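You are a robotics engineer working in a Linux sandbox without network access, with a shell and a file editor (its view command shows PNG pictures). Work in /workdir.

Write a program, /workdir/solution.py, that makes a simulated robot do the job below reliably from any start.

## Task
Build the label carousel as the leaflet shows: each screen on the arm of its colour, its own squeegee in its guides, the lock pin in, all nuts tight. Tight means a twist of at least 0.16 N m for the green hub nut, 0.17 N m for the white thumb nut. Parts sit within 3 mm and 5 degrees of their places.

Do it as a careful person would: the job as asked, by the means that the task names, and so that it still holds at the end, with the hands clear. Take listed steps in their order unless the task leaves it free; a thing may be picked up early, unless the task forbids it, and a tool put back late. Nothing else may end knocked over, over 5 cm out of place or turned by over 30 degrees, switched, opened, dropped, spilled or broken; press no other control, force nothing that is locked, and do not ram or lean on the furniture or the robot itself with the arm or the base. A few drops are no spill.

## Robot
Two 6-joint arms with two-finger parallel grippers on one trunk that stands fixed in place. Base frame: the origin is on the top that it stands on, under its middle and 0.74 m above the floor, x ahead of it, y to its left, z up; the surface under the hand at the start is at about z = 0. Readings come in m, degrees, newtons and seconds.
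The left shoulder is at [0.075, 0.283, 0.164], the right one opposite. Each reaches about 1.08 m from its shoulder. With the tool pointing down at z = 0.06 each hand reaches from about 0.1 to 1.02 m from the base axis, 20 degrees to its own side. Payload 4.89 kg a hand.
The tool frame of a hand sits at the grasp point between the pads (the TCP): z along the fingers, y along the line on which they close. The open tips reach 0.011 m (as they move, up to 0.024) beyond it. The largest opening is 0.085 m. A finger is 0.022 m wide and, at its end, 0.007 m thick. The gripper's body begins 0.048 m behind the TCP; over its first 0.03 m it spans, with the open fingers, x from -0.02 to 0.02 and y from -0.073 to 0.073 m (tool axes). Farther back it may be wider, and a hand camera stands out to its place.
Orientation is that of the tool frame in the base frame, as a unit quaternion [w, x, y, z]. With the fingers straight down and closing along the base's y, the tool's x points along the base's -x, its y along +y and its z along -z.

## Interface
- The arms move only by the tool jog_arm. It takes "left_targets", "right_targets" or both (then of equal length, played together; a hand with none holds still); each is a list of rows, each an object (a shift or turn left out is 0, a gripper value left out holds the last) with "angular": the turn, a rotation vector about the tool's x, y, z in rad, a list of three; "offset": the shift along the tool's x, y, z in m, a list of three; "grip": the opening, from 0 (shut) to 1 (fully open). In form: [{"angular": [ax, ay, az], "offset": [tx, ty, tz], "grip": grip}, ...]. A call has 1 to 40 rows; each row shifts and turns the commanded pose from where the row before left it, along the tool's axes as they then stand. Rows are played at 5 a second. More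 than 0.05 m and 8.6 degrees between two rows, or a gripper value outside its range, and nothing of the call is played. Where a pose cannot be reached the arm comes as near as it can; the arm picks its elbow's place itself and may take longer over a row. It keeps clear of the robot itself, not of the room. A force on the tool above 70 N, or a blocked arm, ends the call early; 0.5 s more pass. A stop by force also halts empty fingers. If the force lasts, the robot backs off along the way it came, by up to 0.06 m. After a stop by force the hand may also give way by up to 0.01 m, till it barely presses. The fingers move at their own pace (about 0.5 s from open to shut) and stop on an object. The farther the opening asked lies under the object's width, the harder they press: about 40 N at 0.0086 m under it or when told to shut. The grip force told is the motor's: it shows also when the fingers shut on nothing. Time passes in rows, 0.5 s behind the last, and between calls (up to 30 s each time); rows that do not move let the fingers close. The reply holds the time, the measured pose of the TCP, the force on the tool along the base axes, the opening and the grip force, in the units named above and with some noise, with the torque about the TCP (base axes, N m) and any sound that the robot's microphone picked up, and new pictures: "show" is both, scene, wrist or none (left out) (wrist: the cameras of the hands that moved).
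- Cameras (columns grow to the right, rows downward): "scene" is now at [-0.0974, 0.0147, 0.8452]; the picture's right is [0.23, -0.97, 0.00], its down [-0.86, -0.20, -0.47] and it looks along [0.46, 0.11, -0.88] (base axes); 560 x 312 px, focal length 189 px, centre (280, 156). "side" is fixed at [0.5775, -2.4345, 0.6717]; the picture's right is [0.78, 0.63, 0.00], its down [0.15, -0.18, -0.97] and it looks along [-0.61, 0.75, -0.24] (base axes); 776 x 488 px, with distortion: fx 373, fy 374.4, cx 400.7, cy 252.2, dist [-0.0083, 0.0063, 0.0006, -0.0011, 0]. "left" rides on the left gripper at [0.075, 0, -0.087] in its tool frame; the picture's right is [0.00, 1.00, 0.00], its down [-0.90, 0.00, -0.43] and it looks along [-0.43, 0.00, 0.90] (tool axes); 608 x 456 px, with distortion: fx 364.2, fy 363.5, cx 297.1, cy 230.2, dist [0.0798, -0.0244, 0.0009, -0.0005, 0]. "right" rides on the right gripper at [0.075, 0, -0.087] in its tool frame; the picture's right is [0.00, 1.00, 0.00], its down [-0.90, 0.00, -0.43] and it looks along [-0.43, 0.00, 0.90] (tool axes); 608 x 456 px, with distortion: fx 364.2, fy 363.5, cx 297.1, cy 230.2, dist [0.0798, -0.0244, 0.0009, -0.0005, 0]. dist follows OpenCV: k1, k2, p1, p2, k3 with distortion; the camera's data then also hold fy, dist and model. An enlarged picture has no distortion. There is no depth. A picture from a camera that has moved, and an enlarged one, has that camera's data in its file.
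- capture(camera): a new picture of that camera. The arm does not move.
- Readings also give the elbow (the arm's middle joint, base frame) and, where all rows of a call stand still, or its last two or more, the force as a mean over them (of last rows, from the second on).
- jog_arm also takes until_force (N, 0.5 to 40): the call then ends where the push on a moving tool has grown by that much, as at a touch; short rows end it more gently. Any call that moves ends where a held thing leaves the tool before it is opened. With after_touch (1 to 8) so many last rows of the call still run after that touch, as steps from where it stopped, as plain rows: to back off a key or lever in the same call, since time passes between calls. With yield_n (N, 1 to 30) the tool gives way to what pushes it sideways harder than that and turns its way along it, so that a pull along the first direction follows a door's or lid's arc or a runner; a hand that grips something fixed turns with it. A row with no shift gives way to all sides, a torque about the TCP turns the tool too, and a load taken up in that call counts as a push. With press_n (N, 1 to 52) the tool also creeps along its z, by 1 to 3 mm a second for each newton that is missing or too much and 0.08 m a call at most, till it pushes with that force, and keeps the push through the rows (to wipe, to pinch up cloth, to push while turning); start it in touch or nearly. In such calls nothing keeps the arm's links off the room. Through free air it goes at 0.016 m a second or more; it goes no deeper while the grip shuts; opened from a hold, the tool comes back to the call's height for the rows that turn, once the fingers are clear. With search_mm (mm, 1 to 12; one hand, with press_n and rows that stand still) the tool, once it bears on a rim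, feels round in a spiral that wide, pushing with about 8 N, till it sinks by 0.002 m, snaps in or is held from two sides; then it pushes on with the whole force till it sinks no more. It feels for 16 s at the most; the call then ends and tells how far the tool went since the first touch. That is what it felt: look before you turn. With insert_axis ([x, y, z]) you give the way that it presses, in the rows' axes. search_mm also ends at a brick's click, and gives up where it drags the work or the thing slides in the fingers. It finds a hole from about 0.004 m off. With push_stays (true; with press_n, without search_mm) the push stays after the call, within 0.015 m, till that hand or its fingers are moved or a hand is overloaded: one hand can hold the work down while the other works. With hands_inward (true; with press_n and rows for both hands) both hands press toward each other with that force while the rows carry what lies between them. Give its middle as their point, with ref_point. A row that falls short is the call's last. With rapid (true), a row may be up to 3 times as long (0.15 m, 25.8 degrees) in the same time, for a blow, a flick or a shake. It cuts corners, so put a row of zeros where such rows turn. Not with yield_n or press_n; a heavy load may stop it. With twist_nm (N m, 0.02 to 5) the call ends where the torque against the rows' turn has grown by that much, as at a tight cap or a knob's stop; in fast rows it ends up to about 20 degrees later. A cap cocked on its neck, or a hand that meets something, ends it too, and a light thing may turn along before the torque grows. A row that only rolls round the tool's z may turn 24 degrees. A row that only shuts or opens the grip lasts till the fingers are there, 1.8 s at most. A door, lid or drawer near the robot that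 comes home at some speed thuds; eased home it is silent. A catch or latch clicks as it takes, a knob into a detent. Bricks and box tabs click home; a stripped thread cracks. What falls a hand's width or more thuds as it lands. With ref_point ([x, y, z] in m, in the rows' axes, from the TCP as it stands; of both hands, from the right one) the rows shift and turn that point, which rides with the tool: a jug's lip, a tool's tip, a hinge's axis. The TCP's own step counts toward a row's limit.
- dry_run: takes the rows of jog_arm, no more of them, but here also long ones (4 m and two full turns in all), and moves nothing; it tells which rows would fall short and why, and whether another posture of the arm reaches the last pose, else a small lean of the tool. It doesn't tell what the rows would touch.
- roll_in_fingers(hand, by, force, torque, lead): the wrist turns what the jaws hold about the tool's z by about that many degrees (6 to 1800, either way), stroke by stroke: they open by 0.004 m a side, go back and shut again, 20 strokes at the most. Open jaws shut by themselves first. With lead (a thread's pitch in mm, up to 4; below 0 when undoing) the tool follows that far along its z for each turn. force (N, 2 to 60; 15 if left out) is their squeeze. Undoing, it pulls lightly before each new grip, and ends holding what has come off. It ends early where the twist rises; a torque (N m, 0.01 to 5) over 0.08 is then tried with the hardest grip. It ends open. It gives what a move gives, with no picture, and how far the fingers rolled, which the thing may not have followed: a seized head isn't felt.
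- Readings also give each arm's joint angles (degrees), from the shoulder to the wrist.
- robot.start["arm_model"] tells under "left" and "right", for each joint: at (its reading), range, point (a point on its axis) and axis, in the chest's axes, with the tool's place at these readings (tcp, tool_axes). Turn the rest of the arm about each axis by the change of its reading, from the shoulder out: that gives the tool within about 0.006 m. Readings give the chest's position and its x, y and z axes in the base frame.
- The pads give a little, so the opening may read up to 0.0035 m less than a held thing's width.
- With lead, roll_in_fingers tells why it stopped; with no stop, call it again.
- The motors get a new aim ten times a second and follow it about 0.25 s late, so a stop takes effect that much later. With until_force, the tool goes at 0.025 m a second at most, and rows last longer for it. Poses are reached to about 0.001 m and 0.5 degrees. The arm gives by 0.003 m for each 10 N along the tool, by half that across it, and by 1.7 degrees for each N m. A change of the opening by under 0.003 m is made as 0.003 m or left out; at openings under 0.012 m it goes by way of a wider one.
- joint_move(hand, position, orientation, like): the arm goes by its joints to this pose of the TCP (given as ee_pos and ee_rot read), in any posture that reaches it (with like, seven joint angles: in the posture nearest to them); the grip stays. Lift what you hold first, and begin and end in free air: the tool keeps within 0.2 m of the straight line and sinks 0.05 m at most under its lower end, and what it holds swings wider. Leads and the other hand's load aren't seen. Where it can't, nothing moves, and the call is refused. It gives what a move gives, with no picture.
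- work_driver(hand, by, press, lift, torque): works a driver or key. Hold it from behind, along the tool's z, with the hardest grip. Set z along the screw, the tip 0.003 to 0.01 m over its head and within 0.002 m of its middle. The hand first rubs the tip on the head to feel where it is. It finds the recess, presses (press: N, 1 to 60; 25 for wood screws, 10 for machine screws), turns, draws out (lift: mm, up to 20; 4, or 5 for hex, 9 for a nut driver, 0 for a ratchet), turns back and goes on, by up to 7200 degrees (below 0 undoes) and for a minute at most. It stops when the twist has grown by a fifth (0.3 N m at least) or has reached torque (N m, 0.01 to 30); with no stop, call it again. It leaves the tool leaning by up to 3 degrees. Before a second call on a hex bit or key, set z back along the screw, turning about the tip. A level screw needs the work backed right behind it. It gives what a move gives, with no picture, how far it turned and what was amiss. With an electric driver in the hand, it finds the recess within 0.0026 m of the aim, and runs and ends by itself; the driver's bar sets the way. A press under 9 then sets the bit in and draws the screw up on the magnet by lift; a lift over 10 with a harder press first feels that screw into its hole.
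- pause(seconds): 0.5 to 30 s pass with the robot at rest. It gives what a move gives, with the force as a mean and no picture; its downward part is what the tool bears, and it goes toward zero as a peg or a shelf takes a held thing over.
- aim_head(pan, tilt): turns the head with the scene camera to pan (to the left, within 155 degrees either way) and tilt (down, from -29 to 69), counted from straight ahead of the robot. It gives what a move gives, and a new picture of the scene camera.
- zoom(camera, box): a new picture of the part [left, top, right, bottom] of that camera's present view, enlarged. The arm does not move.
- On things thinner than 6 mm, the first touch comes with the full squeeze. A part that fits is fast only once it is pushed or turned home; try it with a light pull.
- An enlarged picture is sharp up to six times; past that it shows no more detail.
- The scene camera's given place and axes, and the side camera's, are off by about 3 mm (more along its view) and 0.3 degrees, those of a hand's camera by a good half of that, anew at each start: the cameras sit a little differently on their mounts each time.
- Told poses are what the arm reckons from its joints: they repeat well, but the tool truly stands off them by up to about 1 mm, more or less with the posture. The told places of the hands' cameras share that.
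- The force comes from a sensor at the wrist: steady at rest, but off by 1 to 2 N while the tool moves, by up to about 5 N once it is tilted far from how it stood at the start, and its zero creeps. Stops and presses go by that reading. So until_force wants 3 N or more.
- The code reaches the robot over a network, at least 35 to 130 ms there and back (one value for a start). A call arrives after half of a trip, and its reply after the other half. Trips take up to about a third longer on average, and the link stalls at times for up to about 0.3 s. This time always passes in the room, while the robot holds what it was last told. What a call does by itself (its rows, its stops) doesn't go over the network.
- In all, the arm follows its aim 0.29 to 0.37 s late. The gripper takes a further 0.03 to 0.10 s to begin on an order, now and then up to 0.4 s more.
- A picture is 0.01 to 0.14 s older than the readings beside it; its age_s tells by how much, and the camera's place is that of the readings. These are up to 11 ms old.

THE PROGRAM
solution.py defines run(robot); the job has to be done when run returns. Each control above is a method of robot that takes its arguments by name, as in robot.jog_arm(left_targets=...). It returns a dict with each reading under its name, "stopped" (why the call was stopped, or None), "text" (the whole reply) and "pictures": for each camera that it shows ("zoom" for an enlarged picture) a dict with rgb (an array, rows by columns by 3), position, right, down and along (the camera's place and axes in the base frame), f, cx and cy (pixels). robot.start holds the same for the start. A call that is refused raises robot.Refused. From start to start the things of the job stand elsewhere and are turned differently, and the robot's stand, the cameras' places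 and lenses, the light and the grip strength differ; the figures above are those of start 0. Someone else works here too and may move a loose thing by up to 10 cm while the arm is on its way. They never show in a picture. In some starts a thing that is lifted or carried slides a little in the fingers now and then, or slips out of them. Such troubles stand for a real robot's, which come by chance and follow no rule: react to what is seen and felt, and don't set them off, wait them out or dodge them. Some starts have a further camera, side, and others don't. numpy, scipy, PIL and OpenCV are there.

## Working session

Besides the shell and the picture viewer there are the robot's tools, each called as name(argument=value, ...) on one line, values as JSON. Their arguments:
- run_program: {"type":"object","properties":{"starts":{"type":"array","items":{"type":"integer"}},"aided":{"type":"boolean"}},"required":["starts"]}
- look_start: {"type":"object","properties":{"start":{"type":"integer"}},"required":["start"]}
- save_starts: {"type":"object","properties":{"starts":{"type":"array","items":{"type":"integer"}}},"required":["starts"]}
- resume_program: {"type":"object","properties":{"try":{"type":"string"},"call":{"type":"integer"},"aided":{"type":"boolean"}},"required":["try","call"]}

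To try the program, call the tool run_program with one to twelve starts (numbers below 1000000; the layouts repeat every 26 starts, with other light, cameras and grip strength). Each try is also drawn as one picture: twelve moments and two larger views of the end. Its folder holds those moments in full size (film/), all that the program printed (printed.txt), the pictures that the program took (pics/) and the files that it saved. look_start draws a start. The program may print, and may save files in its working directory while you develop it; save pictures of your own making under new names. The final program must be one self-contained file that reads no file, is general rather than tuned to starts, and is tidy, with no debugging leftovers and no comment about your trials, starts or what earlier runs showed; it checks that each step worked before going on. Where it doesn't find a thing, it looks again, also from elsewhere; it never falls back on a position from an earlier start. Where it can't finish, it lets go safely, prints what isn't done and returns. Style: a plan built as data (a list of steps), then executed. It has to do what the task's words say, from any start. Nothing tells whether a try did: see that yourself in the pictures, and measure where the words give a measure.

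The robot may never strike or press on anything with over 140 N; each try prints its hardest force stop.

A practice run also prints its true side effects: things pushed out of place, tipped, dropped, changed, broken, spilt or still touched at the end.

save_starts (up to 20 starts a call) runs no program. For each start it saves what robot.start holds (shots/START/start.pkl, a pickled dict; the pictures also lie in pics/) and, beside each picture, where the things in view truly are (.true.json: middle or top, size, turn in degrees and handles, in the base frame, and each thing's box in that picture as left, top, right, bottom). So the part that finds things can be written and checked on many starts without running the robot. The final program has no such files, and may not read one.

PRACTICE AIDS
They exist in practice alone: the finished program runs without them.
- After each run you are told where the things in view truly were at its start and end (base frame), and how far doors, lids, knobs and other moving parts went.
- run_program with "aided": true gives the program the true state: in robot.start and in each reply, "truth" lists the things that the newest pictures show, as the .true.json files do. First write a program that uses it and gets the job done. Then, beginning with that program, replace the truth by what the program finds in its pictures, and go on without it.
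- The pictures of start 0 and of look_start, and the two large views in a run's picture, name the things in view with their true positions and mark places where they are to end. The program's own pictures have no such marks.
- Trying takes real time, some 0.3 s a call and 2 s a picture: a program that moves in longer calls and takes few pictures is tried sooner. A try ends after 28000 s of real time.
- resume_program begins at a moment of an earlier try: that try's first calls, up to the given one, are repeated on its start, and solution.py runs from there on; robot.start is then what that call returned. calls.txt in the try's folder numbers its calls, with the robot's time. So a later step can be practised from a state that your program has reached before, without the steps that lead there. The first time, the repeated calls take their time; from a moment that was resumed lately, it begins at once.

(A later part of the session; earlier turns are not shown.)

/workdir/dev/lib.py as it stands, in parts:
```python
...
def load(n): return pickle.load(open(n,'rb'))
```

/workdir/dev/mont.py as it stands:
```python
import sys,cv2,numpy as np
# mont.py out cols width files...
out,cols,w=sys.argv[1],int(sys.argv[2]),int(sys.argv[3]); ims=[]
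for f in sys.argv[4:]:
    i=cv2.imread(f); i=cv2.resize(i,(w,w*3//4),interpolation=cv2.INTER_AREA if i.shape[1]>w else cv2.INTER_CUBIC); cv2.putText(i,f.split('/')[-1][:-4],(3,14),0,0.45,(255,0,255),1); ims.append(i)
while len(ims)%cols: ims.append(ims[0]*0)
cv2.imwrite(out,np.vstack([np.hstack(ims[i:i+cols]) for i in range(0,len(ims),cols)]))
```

```bash
cd /workdir && cat solution.py; cat dev/dims.py | head -120; ls runs/006_start0 runs/007_start0; cat shots/0/pics/*scene*.true.json | head -c 3000
```

```text
import numpy as np, cv2, pickle
from scipy.spatial.transform import Rotation as Rot
def quat2R(q): return Rot.from_quat([q[1],q[2],q[3],q[0]]).as_matrix()
def Rz(a):
    a=np.radians(a); c,s=np.cos(a),np.sin(a); return np.array([[c,-s,0],[s,c,0],[0,0,1.]])
def Ry(a):
    a=np.radians(a); c,s=np.cos(a),np.sin(a); return np.array([[c,0,s],[0,1,0],[-s,0,c]])
def Rx(a):
    a=np.radians(a); c,s=np.cos(a),np.sin(a); return np.array([[1,0,0],[0,c,-s],[0,s,c]])
DOWN=np.diag([-1.,1,-1])
def down(yaw=0,pitch=0): return Rz(yaw)@DOWN@Ry(pitch)
CAM=np.array([0.075,0,-0.087])
CAMDIR=np.array([-0.4307,0,0.9025])
class Arm:
    def __init__(s,robot,hand):
        s.r=robot; s.h=hand; s.last=robot.start
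        s.p=np.array(robot.start[hand+'_ee_pos']); s.R=quat2R(robot.start[hand+'_ee_rot'])
    def sync(s,r):
        s.last=r; s.p=np.array(r[s.h+'_ee_pos']); s.R=quat2R(r[s.h+'_ee_rot'])
    def rows(s,p,R,step=0.04,astep=8):
        p=np.array(p,float)
        rv=Rot.from_matrix(s.R.T@R).as_rotvec()
        n=int(max(1,np.ceil(np.linalg.norm(p-s.p)/step),np.ceil(np.degrees(np.linalg.norm(rv))/astep)))
        rows=[]; Rc=s.R
        for i in range(n):
            rows.append(dict(offset=list(Rc.T@(p-s.p)/n),angular=list(rv/n)))
            Rc=Rc@Rot.from_rotvec(rv/n).as_matrix()
        return rows
    def jog(s,rows,**k):
        r=s.r.jog_arm(**{s.h+'_targets':rows},**k); s.sync(r); return r
    def move(s,p,R=None,step=0.04,**k):
        if R is None: R=s.R
        rows=s.rows(p,R,step)
        while rows:
            r=s.jog(rows[:40],**k); rows=rows[40:]
        return r
    def grip(s,w): return s.jog([dict(grip=min(1,w/0.085))])
    def look(s,target,dist,yaw=0,pitch=0):
        R=down(yaw,pitch)
        p=np.array(target)-dist*(R@CAMDIR)-R@CAM
        return s.move(p,R)
def savepic(name,p):
    cv2.imwrite(name+'.png',p['rgb'][...,::-1])
    pickle.dump(p,open(name+'.pkl','wb'))
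def proj(p,X):
    d=np.array(X)-p['position']; z=d@p['along']
    return p['cx']+p['f']*(d@p['right'])/z, p['cy']+p['f']*(d@p['down'])/z, z
def zoomat(robot,L,X,half,name):
    R=L.R; 
    cam=dict(position=L.p+R@CAM,right=R@[0,1,0],down=R@[-0.9025,0,-0.4307],along=R@CAMDIR,f=364.2,cx=297.1,cy=230.2)
    u,v,z=proj(cam,X); h=half*364/z
    box=[u-h*4/3,v-h,u+h*4/3,v+h]
    r=robot.zoom(camera=L.h,box=[int(round(b)) for b in box]); savepic(name,r['pictures']['zoom']); return r
def run(robot):
    L=Arm(robot,'left'); Rr=Arm(robot,'right')
    np.set_printoptions(precision=4,suppress=True,linewidth=200)
    def show(r,h='right'):
        p=r.get('pictures',{}).get('zoom'); print(r.get('t'),r.get(h+'_ee_pos'),r.get(h+'_ee_rot'),r.get(h+'_ft_force'),*( (p['position'],p['along'],p['right'],p['age_s']) if p else ()))
    for rows in ([dict(offset=[0.04,0,0])]*4,[dict(offset=[0,-0.04,0],angular=[0,0,0.0])]*4,[dict(angular=[0,0,0.14])]*4,[dict(angular=[0,0,-0.14])]*4+[dict()],[dict(offset=[0,0,0.04])]*2+[dict()]*2,[dict(offset=[0.001,0,0])],[dict(offset=[0.0003,0,0])]):
        r=Rr.jog(rows); print(rows[0],len(rows)); show(r)
        r=robot.zoom(camera='right',box=[0,0,608,456]); show(r)
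        show(robot.pause(seconds=0.5)); r=robot.zoom(camera='right',box=[0,0,608,456]); show(r)
    print(r['text'],list(r))
    r=robot.dry_run(right_targets=[dict(offset=[0.3,0,0]),dict(offset=[0.05,0,0]),dict(offset=[0.1,0,0])]); print(r['text'],list(r))
    def shot(A,n): savepic(n,robot.zoom(camera=A.h,box=[0,0,608,456])['pictures']['zoom'])
    L.move([0.4,0.38,0.5],down(0,10)); robot.pause(seconds=0.5); shot(L,'s0')
    for i,(p,yaw,pitch) in enumerate([([0.35,-0.05,0.45],0,20),([0.55,-0.05,0.45],0,20),([0.55,-0.3,0.45],0,20),([0.45,-0.3,0.45],0,-15),([0.45,0.0,0.45],0,-20),([0.62,-0.05,0.42],90,-10),([0.2,-0.02,0.45],90,10),([0.25,-0.02,0.45],-90,10),([0.3,-0.05,0.4],160,-10)]):
        Rr.move(p,down(yaw,pitch)); robot.pause(seconds=0.5); shot(Rr,'r%d'%i); print(Rr.last['stopped'],Rr.p)
import sys,pickle
exec(open('/workdir/src/00_head.py').read()); exec(open('/workdir/src/10_shapes.py').read()); exec(open('/workdir/src/30_vision.py').read())
np.set_printoptions(precision=3,suppress=True,linewidth=200)
D='/workdir/runs/006_start0/'
def base(p): return [box(p['x0'],p['x1'],-p['w'],p['w'],0,p['t'],'slate',0.3),disc(0,0,p['rc'],p['t'],p['hc'],'slate'),disc(0,0,p['rs'],p['hc'],p['hs'],'steel'),disc(0,0,p['rt'],p['hs'],p['ht'],'steel'),disc(0,0,p['rtt'],p['htt'],p['htt'],'steel'),
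  disc(p['lx'],p['ly'],p['rl'],p['t'],p['hl'],'slate'),disc(p['lx'],p['ly'],p['rh'],p['hl'],p['hl'],'hole'),box(p['b0'],p['b1'],-p['bw'],p['bw'],p['t'],p['bh'],'slate',0.3)]+[s for x in (p['d0'],p['d1']) for s in (disc(x,0,p['rd'],p['bh'],p['hd'],'steel'),disc(x,0,p['rdt'],p['hdt'],p['hdt'],'steel'))]
def rotor(p):
    arm=[box(30,p['L'],-p['w'],p['w'],0,p['t'],'alu'),disc(p['d'],0,p['rd'],p['t'],p['hd'],'steel'),disc(p['s'],0,p['rs'],p['t'],p['hs'],'steel'),box(p['i0'],p['i1'],-p['iw'],p['iw'],p['t'],p['t'],'c'),box(p['o0'],p['o1'],-p['ow'],p['ow'],p['t'],p['t'],'c')]
    return [disc(0,0,p['R'],0,p['t'],'alu'),disc(0,0,p['rb'],p['t'],p['hb'],'alu'),disc(0,0,p['rh'],p['hb'],p['hb'],'hole'),disc(p['lx'],p['ly'],p['rl'],p['t'],p['t'],'hole')]+[quarter_turned(s,k) for k in range(4) for s in arm]
def screen(p):
    return [box(p['t0'],p['f0'],-p['tw'],p['tw'],0,p['th'],'c'),disc(40,0,p['rh'],p['th'],p['th'],'hole'),disc(p['s'],0,p['rh'],p['th'],p['th'],'hole'),box(p['f0'],p['f1'],-p['fw'],p['fw'],0,p['fh'],'wood'),box(p['i0'],p['i1'],-p['iw'],p['iw'],p['fh'],p['fh'],'c')]+[box(x-p['gt'],x+p['gt'],s*p['g0'],s*p['g1'],p['fh'],p['gh'],'steel') for x in (p['ga'],p['gb']) for s in (-1,1)]
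def platen(p): return [box(-p['l'],p['l'],-p['w'],p['w'],0,p['h'],'w'),disc(p['d0'],0,p['r'],p['h'],p['h'],'hole'),disc(p['d1'],0,p['r'],p['h'],p['h'],'hole')]
def ring(p): return [disc(0,0,p['R'],0,p['h'],'w'),disc(0,0,p['r'],p['h'],p['h'],'hole')]
def nut(p): return [disc(0,0,p['R'],p['b'],p['h2'],'w'),disc(0,0,p['rb'],p['h'],p['h'],'brass'),disc(0,0,p['r'],p['h'],p['h'],'hole')]
def pin(p): return [disc(0,0,p['R'],0,p['h'],'o'),disc(0,0,p['r'],-p['l'],0,'steel')]
def block(p): return [box(-p['l'],p['l'],-p['w'],p['w'],0,p['h'],'w'),disc(0,0,p['r'],p['h'],p['h'],'hole')]
def rack(p): return [box(-p['t']+k*p['d'],p['t']+k*p['d'],-p['w'],p['w'],25,p['h'],'c%d'%k) for k in range(4)]+[box(p['x0'],p['x1'],-p['bw'],p['bw'],0,p['bh'],'wood')]
parts=dict(
 base=(base,dict(x0=-50,x1=172,w=50,t=8,rc=15,hc=46,rs=6,hs=79,rt=4,ht=92.5,rtt=2.8,htt=94,lx=25.5,ly=25.5,rl=7,hl=53,rh=3.5,b0=98,b1=158,bw=13,bh=45,d0=108,d1=148,rd=3,hd=53,rdt=1.8,hdt=55.5),flat(0.4007,0.2602,np.pi),['base_%d'%i for i in range(4)]+['base2_0','base2_1']),
 rotor=(rotor,dict(L=77,w=15,t=8,d=40,rd=3,hd=24,s=60,rs=3,hs=33,i0=15,i1=30,iw=9,o0=66,o1=75,ow=13,R=48,rb=12,hb=20,rh=6.4,lx=25.5,ly=25.5,rl=3.5),flat(0.401,0.4985,np.pi),['rotor_%d'%i for i in range(3)]),
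 screen=(screen,dict(t0=31,f0=78,tw=12,th=16,rh=3.5,s=60,f1=178,fw=42,fh=16,i0=87,i1=169,iw=33,gt=1.5,g0=22,g1=33,gh=27,ga=153,gb=167.5),flat(0.519,0.229,-np.pi/2+0.052),['yellow_%d'%i for i in range(3)]),
 platen=(platen,dict(l=40,w=28,h=12,d0=-20,d1=20,r=3.5),flat(0.379,0.152,9*DEG),['platen_0','platen_1']),
 ring=(ring,dict(R=16,h=8,r=6.4),flat(0.366,0.036),['ring_0','ring_1']),
 collar=(ring,dict(R=13,h=8,r=6.4),flat(0.621,-0.036),['collar_0']),
 thumb=(nut,dict(R=11.7,b=5,h2=14.2,h=15,rb=5.4,r=3.3),flat(0.439,0.0606),['thumb_0','thumb_1']),
 hub=(nut,dict(R=16,b=4,h2=14.2,h=15,rb=6,r=4),flat(0.14,0.128),['hub_0','hub_1']),
 pin=(pin,dict(R=7,h=16,r=3,l=19),flat(0.556,0.262,(90+24)*DEG,0.007)@turn('y',-np.pi/2)@shift(0,0,0.002),['pin_0','pin_1']),
 block=(block,dict(l=25,w=12,h=20,r=3.5),flat(0.401,0.366),['block_0','block_1']),
 rack=(rack,dict(t=5,d=34,w=31.5,h=60,x0=-21,x1=123,bw=35,bh=6),flat(0.449,-0.019),['rack_0','rack_1','rack_2']))
def draw(view,shape,pose,m=None):
    im=view.rgb[...,::-1].copy()
    m=match_edges(view,shape,pose,0.6*MM)
    for P,w in zip(view.project(m.points)[0],inliers(m,0.4*MM)):
        cv2.circle(im,tuple(int(round(c*16)) for c in P),14,(0,255,0) if w>0.3 else (0,0,255),-1,cv2.LINE_AA,4)
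    return im
if __name__=='__main__':
  mount=twist(np.array([0.343e-3,0.828e-3,1.366e-3,-0.113*DEG,-0.237*DEG,0.304*DEG]))
  V={n:[View(pickle.load(open(D+f+'.pkl','rb'))) for f in v[3]] for n,v in parts.items()}
  poses={n:v[2] for n,v in parts.items()}; P={n:dict(v[1]) for n,v in parts.items()}
  for it,reach in enumerate([2,1.5,1.5,1.5,1.2,1,0.8,0.6,0.6,0.5,0.5,0.4,0.4]):
    cols={}; N=6
    for n in parts: cols[n]=N; N+=3+len(P[n])
    H=np.zeros((N,N)); g=np.zeros(N)
    H[:6,:6]=np.diag(1/np.array([2*MM]*3+[0.004]*3)**2); g[:6]=-H[:6,:6]@untwist(mount)
    for n,(fn,p0,_,_) in parts.items():
        sol=fn(P[n]); sh=Shape(sol); c=cols[n]
        for k in range(3): H[c+k,c+k]+=1/(0.01 if k<2 else 0.05)**2
        for k,key in enumerate(P[n]):
            s=(0.01 if it<2 else 1.0); H[c+3+k,c+3+k]+=1/s**2; g[c+3+k]-=(P[n][key]-p0[key])/s**2
        for v in V[n]:
            v.pose=v.told@(mount if n!='hub' else np.eye(4))
            m=match_edges(v,sh,poses[n],reach*MM); w=inliers(m,reach*MM)*m.trust/(0.3*MM)**2
            J=np.zeros((len(w),N))
            if n!='hub': J[:,:6]=-leverage(m,v.pose)
            J[:,c:c+3]=leverage(m,shift(*poses[n][:3,3]))[:,[0,1,5]]
            loc=apply(inverse(poses[n]),m.points); C=np.array([s.centre for s in sol])[m.numbers]; Hf=np.array([s.half for s in sol])[m.numbers]; rel=(loc-C)/np.maximum(Hf,1e-9)*(Hf>0)
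            for k,key in enumerate(P[n]):
                q=dict(P[n]); q[key]+=0.01; s2=fn(q)
                l2=np.array([s.centre for s in s2])[m.numbers]+rel*np.array([s.half for s in s2])[m.numbers]
                J[:,c+3+k]=((l2-loc)@poses[n][:3,:3].T*m.normals).sum(1)/0.01
            H+=J.T@(J*w[:,None]); g+=J.T@(w*m.gaps)
    d=np.linalg.solve(H,g); mount=mount@twist(d[:6])
    for n in parts:
        c=cols[n]; o=poses[n][:3,3].copy(); poses[n]=shift(*o)@flat(d[c],d[c+1],d[c+2])@shift(*-o)@poses[n]
        for k,key in enumerate(P[n]): P[n][key]+=d[c+3+k]
  print('mount',untwist(mount)*[1e3,1e3,1e3,57.3,57.3,57.3])
  ims=[]
  for n in parts:
    print(n,poses[n][:3,3]*1000,round(yaw_of(poses[n])/DEG,2),' '.join('%s=%.2f'%kv for kv in P[n].items()))
    for v in V[n]:
        m=match_edges(v,Shape(parts[n][0](P[n])),poses[n],0.8*MM); w=inliers(m,0.8*MM)*m.trust; J=m.normals@v.pose[:3,:2]; print('     view shift',1000*np.linalg.solve(J.T@(J*w[:,None]),J.T@(w*m.gaps)),'inl %.2f'%(w.sum()/m.trust.sum()))
    for i,v in enumerate(V[n]): cv2.imwrite('/tmp/d_%s_%d.png'%(n,i),draw(v,Shape(parts[n][0](P[n])),poses[n]))
runs/006_start0:
base2_0.pkl
base2_0.png
base2_1.pkl
base2_1.png
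base_0.pkl
base_0.png
base_1.pkl
base_1.png
base_2.pkl
base_2.png
base_3.pkl
base_3.png
block_0.pkl
block_0.png
block_1.pkl
block_1.png
calls.txt
collar_0.pkl
collar_0.png
collar_1.pkl
collar_1.png
film
film.png
grip_10.pkl
grip_10.png
grip_24.pkl
grip_24.png
grip_45.pkl
grip_45.png
grip_85.pkl
grip_85.png
grip_side.pkl
grip_side.png
hub_0.pkl
hub_0.png
hub_1.pkl
hub_1.png
pics
pin_0.pkl
pin_0.png
pin_1.pkl
pin_1.png
platen_0.pkl
platen_0.png
platen_1.pkl
platen_1.png
printed.txt
rack_0.pkl
rack_0.png
rack_1.pkl
rack_1.png
rack_2.pkl
rack_2.png
ring_0.pkl
ring_0.png
ring_1.pkl
ring_1.png
rotor_0.pkl
rotor_0.png
rotor_1.pkl
rotor_1.png
rotor_2.pkl
rotor_2.png
solution.py
thumb_0.pkl
thumb_0.png
thumb_1.pkl
thumb_1.png
wall.pkl
wall.png
yellow_0.pkl
yellow_0.png
yellow_1.pkl
yellow_1.png
yellow_2.pkl
yellow_2.png

runs/007_start0:
calls.txt
film
film.png
pics
printed.txt
r0.pkl
r0.png
r1.pkl
r1.png
r2.pkl
r2.png
r3.pkl
r3.png
r4.pkl
r4.png
r5.pkl
r5.png
r6.pkl
r6.png
r7.pkl
r7.png
r8.pkl
r8.png
s0.pkl
s0.png
solution.py
{"time_s": 0.0, "things": [{"name": "carousel base", "centre": [0.339, 0.26, 0.047], "size": [0.1, 0.222, 0.094], "yaw": -90.0, "tilt": 0, "foot_top_z": [0.0, 0.094], "box": [237, 129, 268, 170]}, {"name": "white platen", "centre": [0.379, 0.152, 0.006], "size": [0.056, 0.08, 0.012], "yaw": -81.0, "tilt": 0, "foot_top_z": [0.0, 0.012], "box": [269, 139, 281, 154]}, {"name": "four-armed rotor", "centre": [0.4, 0.498, 0.017], "size": [0.154, 0.154, 0.034], "yaw": -90.0, "tilt": 0, "foot_top_z": [0.0, 0.034], "box": [202, 119, 229, 143]}, {"name": "white collar", "centre": [0.621, -0.036, 0.004], "size": [0.026, 0.026, 0.008], "yaw": 137.0, "tilt": 0, "foot_top_z": [0.0, 0.008]}, {"name": "yellow screen", "centre": [0.523, 0.124, 0.014], "size": [0.084, 0.147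, 0.028], "yaw": 3.0, "tilt": 0, "foot_top_z": [0.0, 0.028], "box": [273, 118, 301, 134]}, {"name": "small yellow squeegee", "centre": [0.517, -0.019, 0.033], "size": [0.063, 0.01, 0.054], "yaw": -90.0, "tilt": 0, "foot_top_z": [0.006, 0.06], "box": [307, 123, 320, 131]}, {"name": "red screen", "centre": [0.27, 0.367, 0.014], "size": [0.084, 0.147, 0.028], "yaw": 90.0, "tilt": 0, "foot_top_z": [0.0, 0.028], "box": [219, 142, 242, 167]}, {"name": "small red squeegee", "centre": [0.449, -0.019, 0.033], "size": [0.063, 0.01, 0.054], "yaw": -90.0, "tilt": 0, "foot_top_z": [0.006, 0.06], "box": [305, 134, 318, 143]}, {"name": "blue screen", "centre": [0.528, 0.404, 0.014], "size": [0.084, 0.147, 0.028], "yaw": 179.0, "tilt": 0, "foot_top_z": [0.0, 0.028], "box": [224, 107, 252, 123]}, {"name": "small blue squeegee", "centre": [0.551, -0.019, 0.033], "size": [0.063, 0.01, 0.054], "yaw": -90.0, "tilt": 0, "foot_top_z": [0.006, 0.06], "box": [308, 118, 321, 125]}, {"name": "black screen", "centre": [0.275, 0.117, 0.014], "size": [0.084, 0.147, 0.028], "yaw": 0.0, "tilt": 0, "foot_top_z": [0.0, 0.028], "box": [262, 156, 294, 177]}, {"name": "small black squeegee", "centre": [0.483, -0.019, 0.033], "size": [0.063, 0.01, 0.054], "yaw": -90.0, "tilt": 0, "foot_top_z": [0.006, 0.06], "box": [306, 129, 319, 136]}, {"name": "orange lock pin", "centre": [0.556, 0.262, 0.007], "size": [0.014, 0.014, 0.036], "yaw": 24.0, "tilt": 90, "foot_top_z": [-0.001, 0.015]}, {"name": "green hub nut", "centre": [0.14, 0.128, 0.008], "size": [0.034, 0.034, 0.015], "yaw": 28.0, "tilt": 0, "foot_top_z": [0.0, 0.015], "box": [264, 187, 272, 195]}, {"name": "white thumb nut", "centre": [0.54, -0.114, 0.008], "size": [0.024, 0.024, 0.015], "yaw": 53.0, "tilt": 0, "foot_top_z": [0.0, 0.015]}, {"name": "carousel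 leaflet", "centre": [0.692, 0.26, 0.133], "size": [0.42, 0.193, 0.265], "yaw": -90.0, "tilt": 0, "foot_top_z": [0.0, 0.265], "box": [231, 49, 313, 118]}]}
```

View /workdir/start0/pics/000_scene.png

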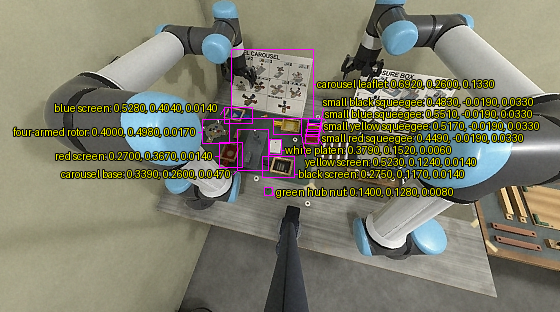

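```bash
cd /workdir && python3 dev/mont.py /tmp/m.png 3 600 runs/007_start0/r[0-8].png 2>&1; ls runs/007_start0/pics | head -30
```

```text
000_left.json
000_left.png
000_right.json
000_right.png
000_scene.json
000_scene.png
000_side.json
000_side.png
002_zoom.json
002_zoom.png
004_zoom.json
004_zoom.png
006_zoom.json
006_zoom.png
009_zoom.json
009_zoom.png
011_zoom.json
011_zoom.png
013_zoom.json
013_zoom.png
015_zoom.json
015_zoom.png
018_zoom.json
018_zoom.png
020_zoom.json
020_zoom.png
022_zoom.json
022_zoom.png
024_zoom.json
024_zoom.png
```

```bash
cd /workdir && python3 dev/mont.py /tmp/m.png 3 600 runs/007_start0/s0.png runs/007_start0/r[0-8].png; python3 -c "
import pickle
for n in ['s0','r0','r1']:
    p=pickle.load(open('runs/007_start0/%s.pkl'%n,'rb')); print({k:(v.shape if hasattr(v,'shape') and v.ndim>1 else v) for k,v in p.items()})
"; cat runs/007_start0/calls.txt | tail -20
```

```text
{'position': array([0.3415, 0.3799, 0.5989]), 'right': array([-4.e-04,  1.e+00, -7.e-04]), 'down': array([9.638e-01, 6.000e-04, 2.664e-01]), 'along': array([ 2.664e-01, -6.000e-04, -9.638e-01]), 'f': 371.8, 'cx': 300.1, 'cy': 229.6, 'age_s': 0.053, 'rgb': (454, 608, 3)}
{'position': array([ 0.3109, -0.0487,  0.5562]), 'right': array([2.5e-03, 1.0e+00, 1.0e-04]), 'down': array([ 0.9956, -0.0024,  0.0936]), 'along': array([ 9.360e-02, -1.000e-04, -9.956e-01]), 'f': 371.8, 'cx': 300.1, 'cy': 229.6, 'age_s': 0.039, 'rgb': (454, 608, 3)}
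{'position': array([ 0.5105, -0.0487,  0.5558]), 'right': array([2.e-03, 1.e+00, 1.e-04]), 'down': array([ 0.9956, -0.0021,  0.0934]), 'along': array([ 9.340e-02, -1.000e-04, -9.956e-01]), 'f': 371.8, 'cx': 300.1, 'cy': 229.6, 'age_s': 0.049, 'rgb': (454, 608, 3)}
40 32.9 s pause
41 33.0 s zoom
42 34.8 s jog_arm
43 35.9 s pause
44 36.0 s zoom
45 38.5 s jog_arm
46 39.6 s pause
47 39.8 s zoom
48 43.0 s jog_arm
49 44.1 s pause
50 44.2 s zoom
51 47.2 s jog_arm
52 48.3 s pause
53 48.4 s zoom
54 53.8 s jog_arm
55 55.1 s pause
56 55.2 s zoom
57 57.4 s jog_arm
58 58.5 s pause
59 58.6 s zoom
```

View /tmp/m.png

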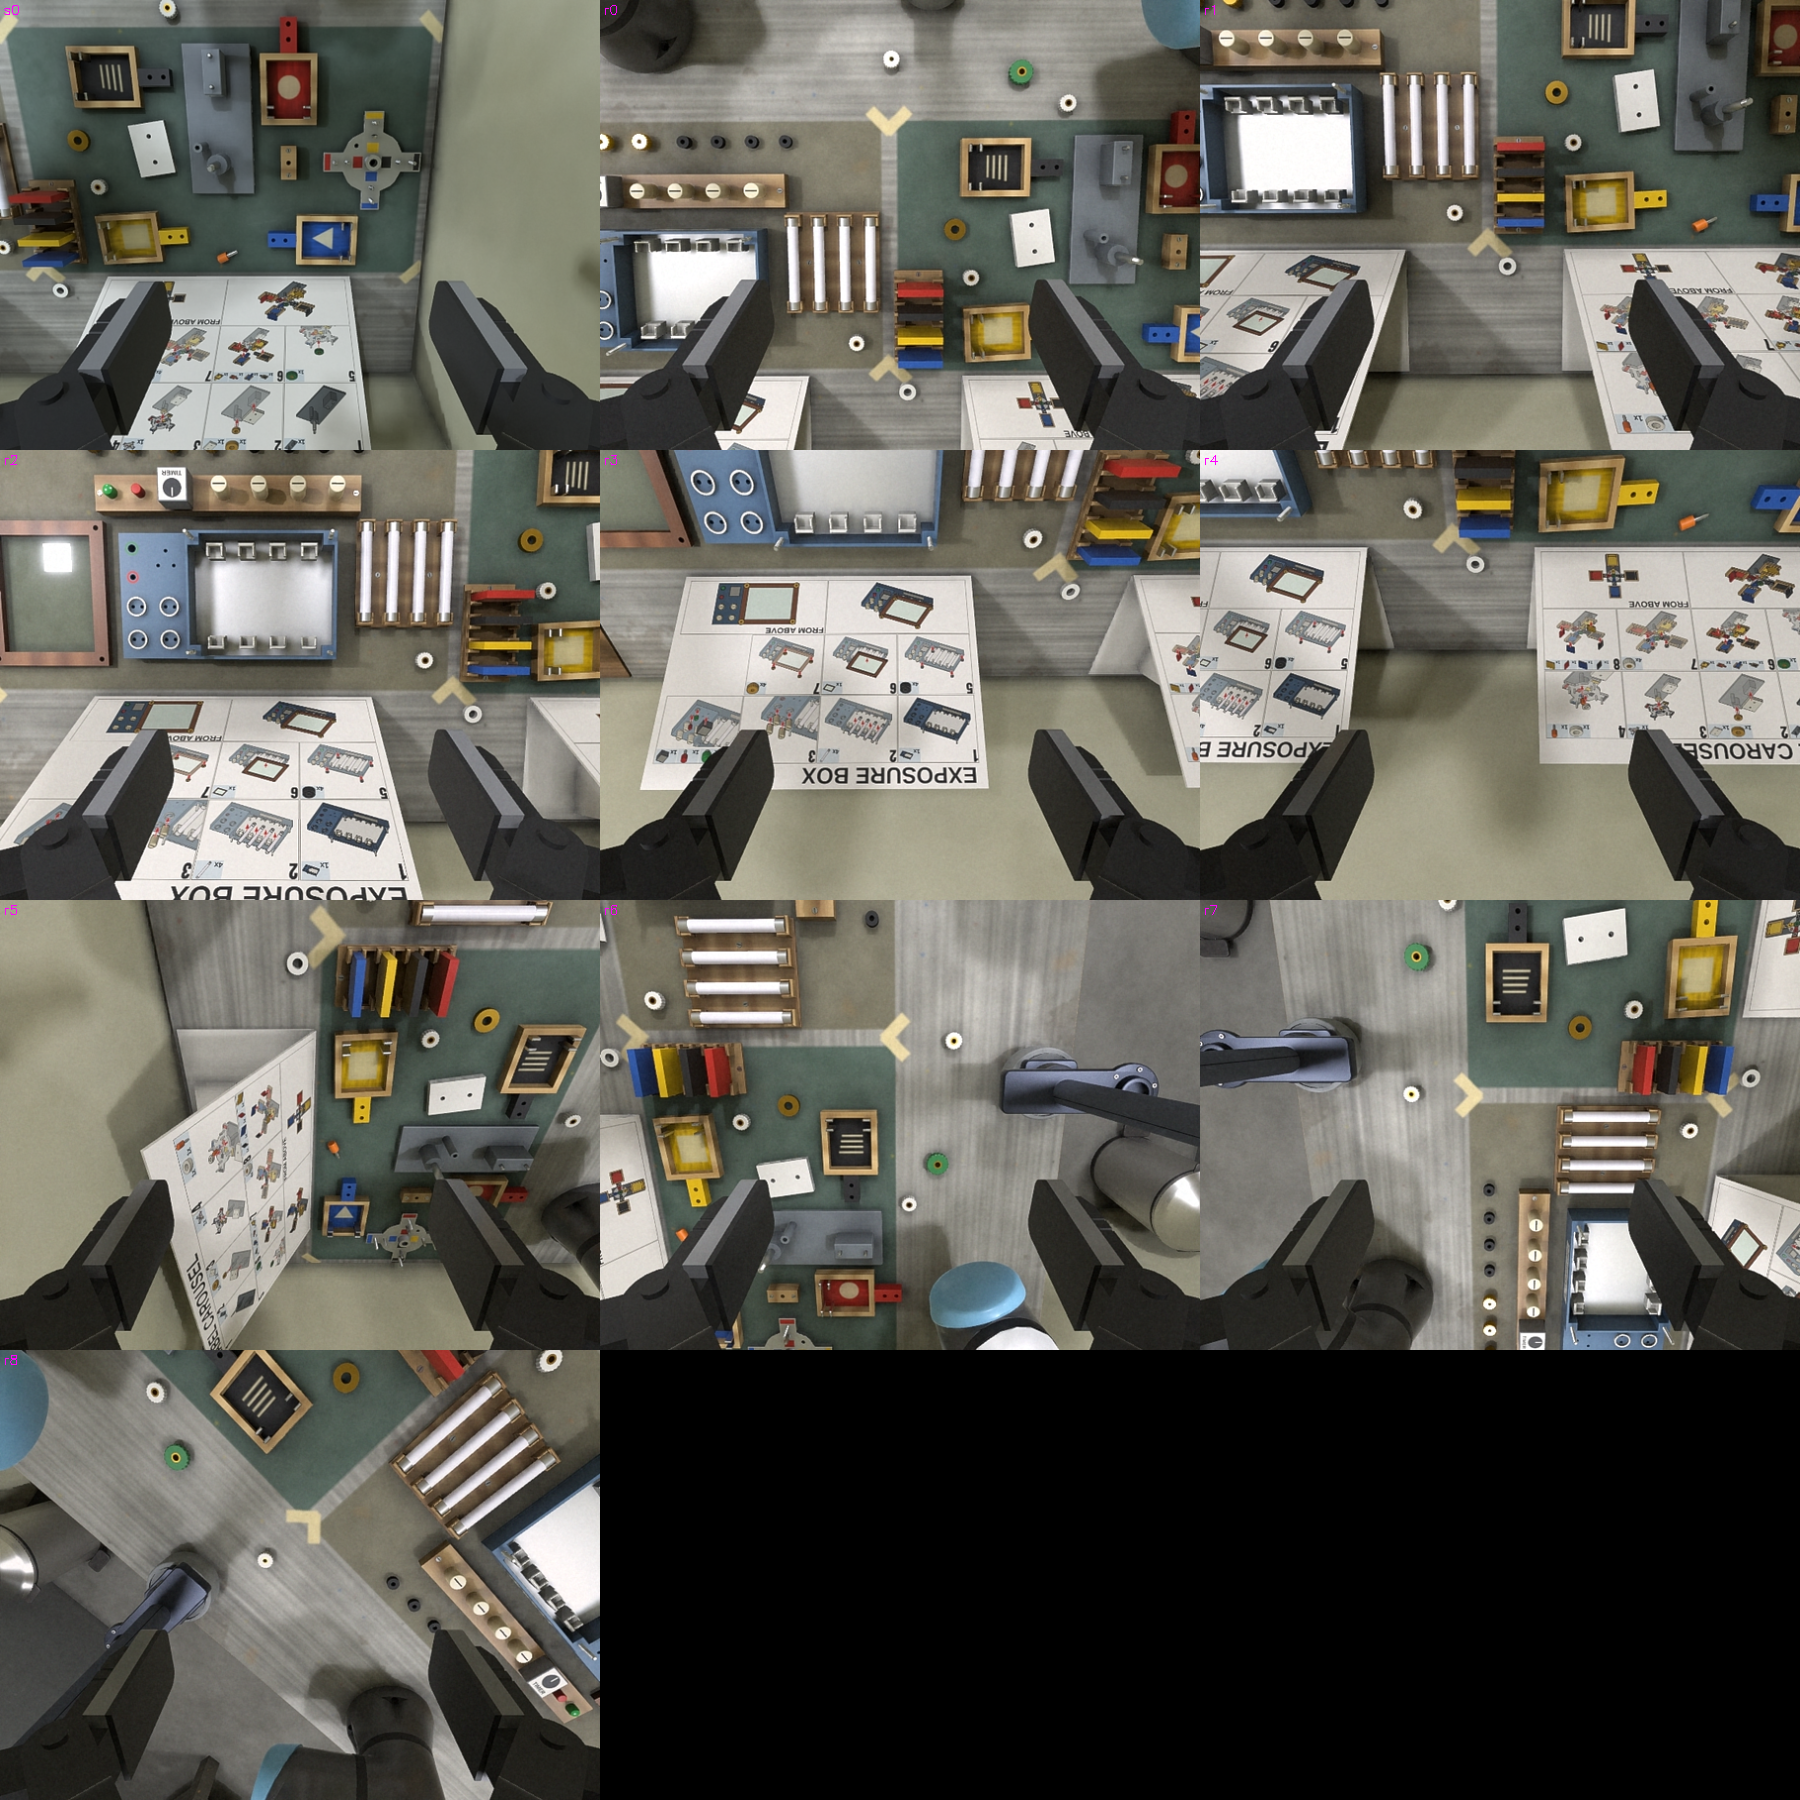

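```bash
cd /workdir/runs/006_start0 && python3 ../../dev/mont.py /tmp/m.png 4 480 base_0.png base_1.png rotor_0.png rotor_1.png yellow_0.png yellow_1.png platen_0.png ring_0.png collar_0.png thumb_0.png thumb_1.png hub_1.png pin_0.png pin_1.png rack_1.png grip_24.png
```

```text
(no output)
```

View /tmp/m.png

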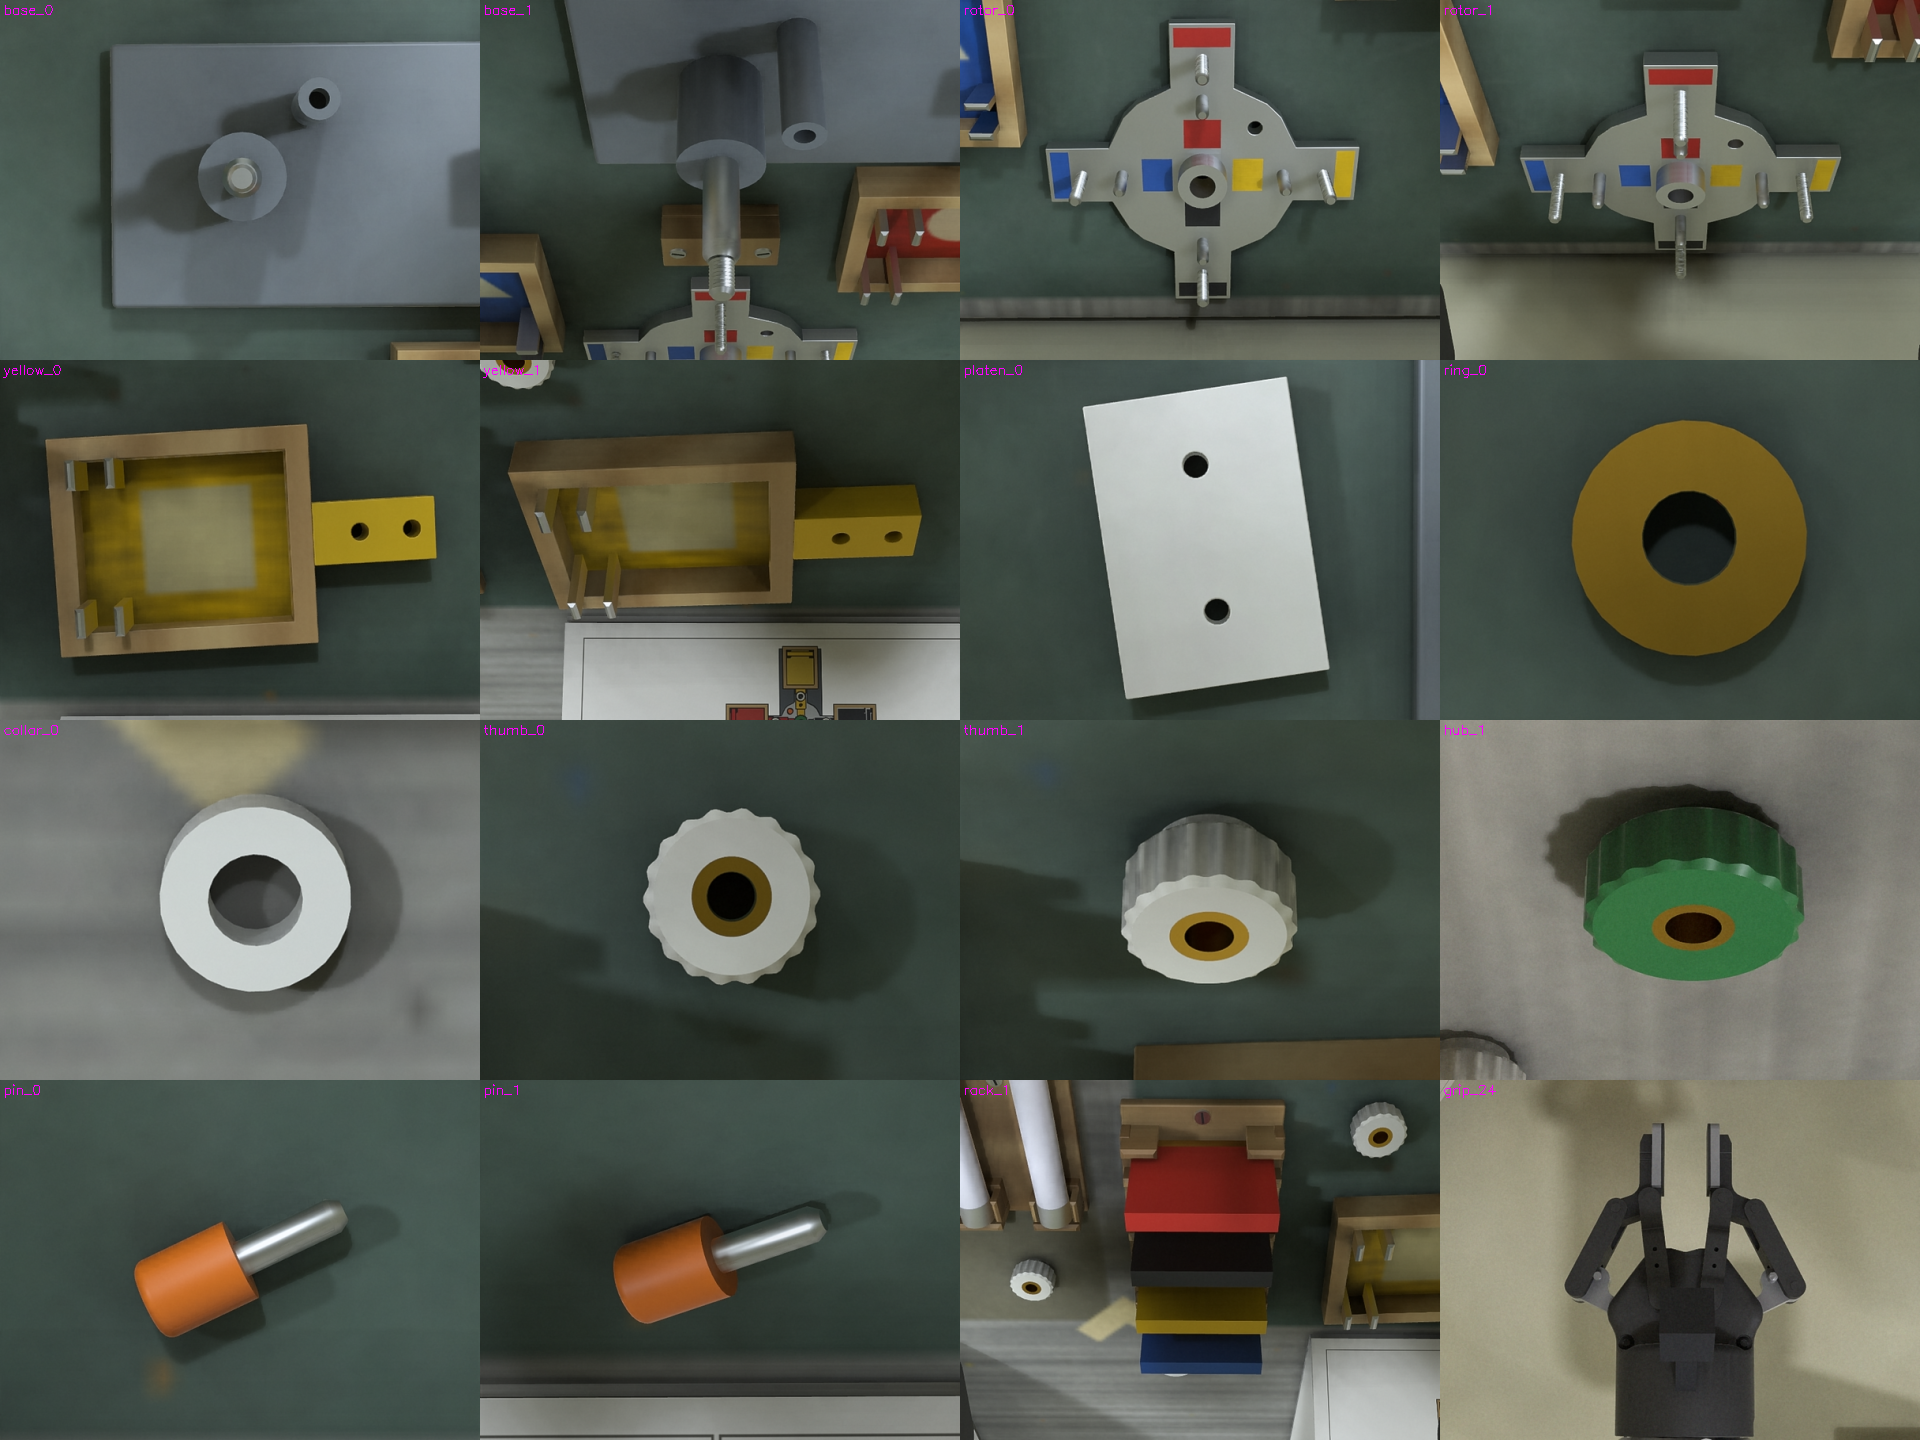

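```bash
cd /workdir && python3 - <<'E'
import pickle,numpy as np
np.set_printoptions(precision=3,suppress=True,linewidth=200)
for n in range(26):
    s=pickle.load(open(f'shots/{n}/start.pkl','rb'))
    p=s['pictures']
    print(n,s['left_ee_pos'],s['right_ee_pos'],list(p),round(p['left']['f']),p['left']['rgb'].shape,p['left'].get('dist'))
print(s['arm_model']['left']['range'], s['arm_model']['right']['range']); print([k for k in s]); print(s['left_ee_rot'],s['right_ee_rot'])
E
sed -n 1,60p runs/007_start0/printed.txt | cut -c1-260 | tail -22
```

```text
0 [0.5117, 0.3336, 0.259] [0.593, -0.1468, 0.3061] ['scene', 'right', 'left', 'side'] 364 (456, 608, 3) [ 0.08  -0.024  0.001 -0.001  0.   ]
1 [0.5793, 0.3007, 0.2471] [0.5398, -0.1526, 0.293] ['scene', 'right', 'left', 'side'] 364 (456, 608, 3) [ 0.08  -0.024  0.001 -0.001  0.   ]
2 [0.1527, 0.6676, 0.3057] [0.4661, 0.086, 0.32] ['scene', 'right', 'left', 'side'] 364 (456, 608, 3) [ 0.08  -0.024  0.001 -0.001  0.   ]
3 [0.5731, 0.3403, 0.2654] [0.6532, -0.2818, 0.2658] ['scene', 'right', 'left', 'side'] 364 (456, 608, 3) [ 0.08  -0.024  0.001 -0.001  0.   ]
4 [0.4989, 0.4219, 0.2547] [0.5571, -0.0648, 0.296] ['scene', 'right', 'left', 'side'] 364 (456, 608, 3) [ 0.08  -0.024  0.001 -0.001  0.   ]
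5 [0.3678, 0.4237, 0.3092] [0.4751, 0.0002, 0.2685] ['scene', 'right', 'left', 'side'] 364 (456, 608, 3) [ 0.08  -0.024  0.001 -0.001  0.   ]
6 [0.471, 0.3043, 0.3393] [0.6537, -0.2824, 0.2721] ['scene', 'right', 'left', 'side'] 364 (456, 608, 3) [ 0.08  -0.024  0.001 -0.001  0.   ]
7 [0.3595, 0.5019, 0.2818] [0.4741, 0.0241, 0.3126] ['scene', 'right', 'left', 'side'] 364 (456, 608, 3) [ 0.08  -0.024  0.001 -0.001  0.   ]
8 [0.167, 0.6803, 0.3048] [0.4657, 0.0899, 0.3284] ['scene', 'right', 'left', 'side'] 364 (456, 608, 3) [ 0.08  -0.024  0.001 -0.001  0.   ]
9 [0.4519, 0.332, 0.3247] [0.5882, -0.1397, 0.2912] ['scene', 'right', 'left', 'side'] 364 (456, 608, 3) [ 0.08  -0.024  0.001 -0.001  0.   ]
10 [0.1497, 0.6657, 0.275] [0.473, 0.0434, 0.2579] ['scene', 'right', 'left', 'side'] 364 (456, 608, 3) [ 0.08  -0.024  0.001 -0.001  0.   ]
11 [0.4839, 0.4539, 0.2534] [0.5577, -0.0598, 0.3246] ['scene', 'right', 'left', 'side'] 364 (456, 608, 3) [ 0.08  -0.024  0.001 -0.001  0.   ]
12 [0.499, 0.3591, 0.3308] [0.5535, -0.0909, 0.329] ['scene', 'right', 'left', 'side'] 364 (456, 608, 3) [ 0.08  -0.024  0.001 -0.001  0.   ]
13 [0.3026, 0.2444, 0.3026] [0.5529, -0.0932, 0.2967] ['scene', 'right', 'left', 'side'] 364 (456, 608, 3) [ 0.08  -0.024  0.001 -0.001  0.   ]
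14 [0.4407, 0.347, 0.3229] [0.5547, -0.0856, 0.2802] ['scene', 'right', 'left', 'side'] 364 (456, 608, 3) [ 0.08  -0.024  0.001 -0.001  0.   ]
15 [0.4485, 0.4677, 0.2754] [0.4675, 0.0768, 0.2556] ['scene', 'right', 'left', 'side'] 364 (456, 608, 3) [ 0.08  -0.024  0.001 -0.001  0.   ]
16 [0.5394, 0.4747, 0.2718] [0.5613, -0.0008, 0.303] ['scene', 'right', 'left', 'side'] 364 (456, 608, 3) [ 0.08  -0.024  0.001 -0.001  0.   ]
17 [0.1533, 0.6678, 0.2941] [0.4747, 0.0248, 0.2748] ['scene', 'right', 'left', 'side'] 364 (456, 608, 3) [ 0.08  -0.024  0.001 -0.001  0.   ]
18 [0.2034, 0.798, 0.3218] [0.3825, 0.0618, 0.3362] ['scene', 'right', 'left', 'side'] 364 (456, 608, 3) [ 0.08  -0.024  0.001 -0.001  0.   ]
19 [0.2054, 0.7869, 0.3192] [0.4707, 0.0627, 0.2675] ['scene', 'right', 'left', 'side'] 364 (456, 608, 3) [ 0.08  -0.024  0.001 -0.001  0.   ]
20 [0.396, 0.5947, 0.2948] [0.3879, 0.0249, 0.3532] ['scene', 'right', 'left', 'side'] 364 (456, 608, 3) [ 0.08  -0.024  0.001 -0.001  0.   ]
21 [0.1666, 0.6802, 0.2445] [0.4667, 0.0817, 0.3396] ['scene', 'right', 'left', 'side'] 364 (456, 608, 3) [ 0.08  -0.024  0.001 -0.001  0.   ]
22 [0.5481, 0.3525, 0.272] [0.5598, -0.0346, 0.3206] ['scene', 'right', 'left', 'side'] 364 (456, 608, 3) [ 0.08  -0.024  0.001 -0.001  0.   ]
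23 [0.5034, 0.2483, 0.3053] [0.5418, -0.1466, 0.3114] ['scene', 'right', 'left', 'side'] 364 (456, 608, 3) [ 0.08  -0.024  0.001 -0.001  0.   ]
24 [0.42, 0.372, 0.3198] [0.4736, 0.0243, 0.2974] ['scene', 'right', 'left', 'side'] 364 (456, 608, 3) [ 0.08  -0.024  0.001 -0.001  0.   ]
25 [0.1563, 0.7974, 0.2722] [0.3855, 0.0484, 0.3197] ['scene', 'right', 'left', 'side'] 364 (456, 608, 3) [ 0.08  -0.024  0.001 -0.001  0.   ]
[[-170.0, 170.0], [-95.0, 112.0], [0.0, 0.0], [2.0, 164.0], [-66.0, 273.0], [-170.0, 170.0], [-175.0, 175.0]] [[-170.0, 170.0], [-95.0, 112.0], [0.0, 0.0], [2.0, 164.0], [-66.0, 273.0], [-170.0, 170.0], [-175.0, 175.0]]
['stopped', 'text', 't', 'left_ee_pos', 'left_ee_rot', 'left_ft_force', 'left_moment', 'left_opening', 'left_finger_force', 'left_joint angles', 'left_elbow', 'right_ee_pos', 'right_ee_rot', 'right_ft_force', 'right_moment', 'right_opening', 'right_finger_force', 'right_joint angles', 'right_elbow', 'chest position', 'chest axes', 'head pan, tilt', 'pictures', 'arm_model']
[0.0, 0.0, 1.0, 0.0] [0.001, -0.001, 1.0, 0.0]
None None None None [ 0.3594 -0.3058  0.3125] [ 0.4308  0.0014 -0.9024] [-0.0027  1.      0.0003] 0.035
{'offset': [0.001, 0, 0]} 1
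15.6 [0.4319, -0.3069, 0.2262] [0.0, -0.001, 1.0, 0.0] [-0.1, -0.4, 0.0]
None None None None [ 0.3582 -0.306   0.3124] [ 0.4308  0.0011 -0.9025] [-0.0025  1.      0.    ] 0.053
16.8 [0.4319, -0.3069, 0.2262] [0.0, -0.001, 1.0, 0.0] [0.2, -0.2, 0.1]
None None None None [ 0.3582 -0.3059  0.3124] [ 0.4308  0.0011 -0.9025] [-0.0025  1.      0.    ] 0.035
{'offset': [0.0003, 0, 0]} 1
17.9 [0.4319, -0.3069, 0.2262] [0.0, -0.001, 1.0, 0.0] [-0.1, -0.5, 0.0]
None None None None [ 0.3582 -0.3059  0.3124] [ 0.4308  0.001  -0.9025] [-0.0025  1.      0.    ] 0.039
19.1 [0.4319, -0.3069, 0.2262] [0.0, -0.001, 1.0, 0.0] [0.2, -0.3, -0.1]
None None None None [ 0.3582 -0.3059  0.3124] [ 0.4308  0.0011 -0.9025] [-0.0025  1.      0.    ] 0.021
1.02 times; it has an f, cx and cy of its own ['stopped', 'text', '1.02 times; it has an f, cx and cy of its own', 'pictures']
right hand would fall short: row 1, 2, 3 (row 1: the arm would meet the robot's body; short by 0.035 m and 0.0 degrees; no clear posture reaches the last pose from here; it does with the tool turned by [-11.0, 11.0, 0.0] degrees about the base axes) ['stopped'
None [ 0.3503 -0.0497  0.4498]
None [ 0.5499 -0.0497  0.4498]
None [ 0.5509 -0.3006  0.4503]
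None [ 0.4499 -0.2997  0.4492]
None [0.4493 0.0004 0.449 ]
None [ 0.6203 -0.0497  0.4198]
None [ 0.1997 -0.0205  0.4495]
None [ 0.2504 -0.0195  0.45  ]
None [ 0.2723 -0.0334  0.4289]
```

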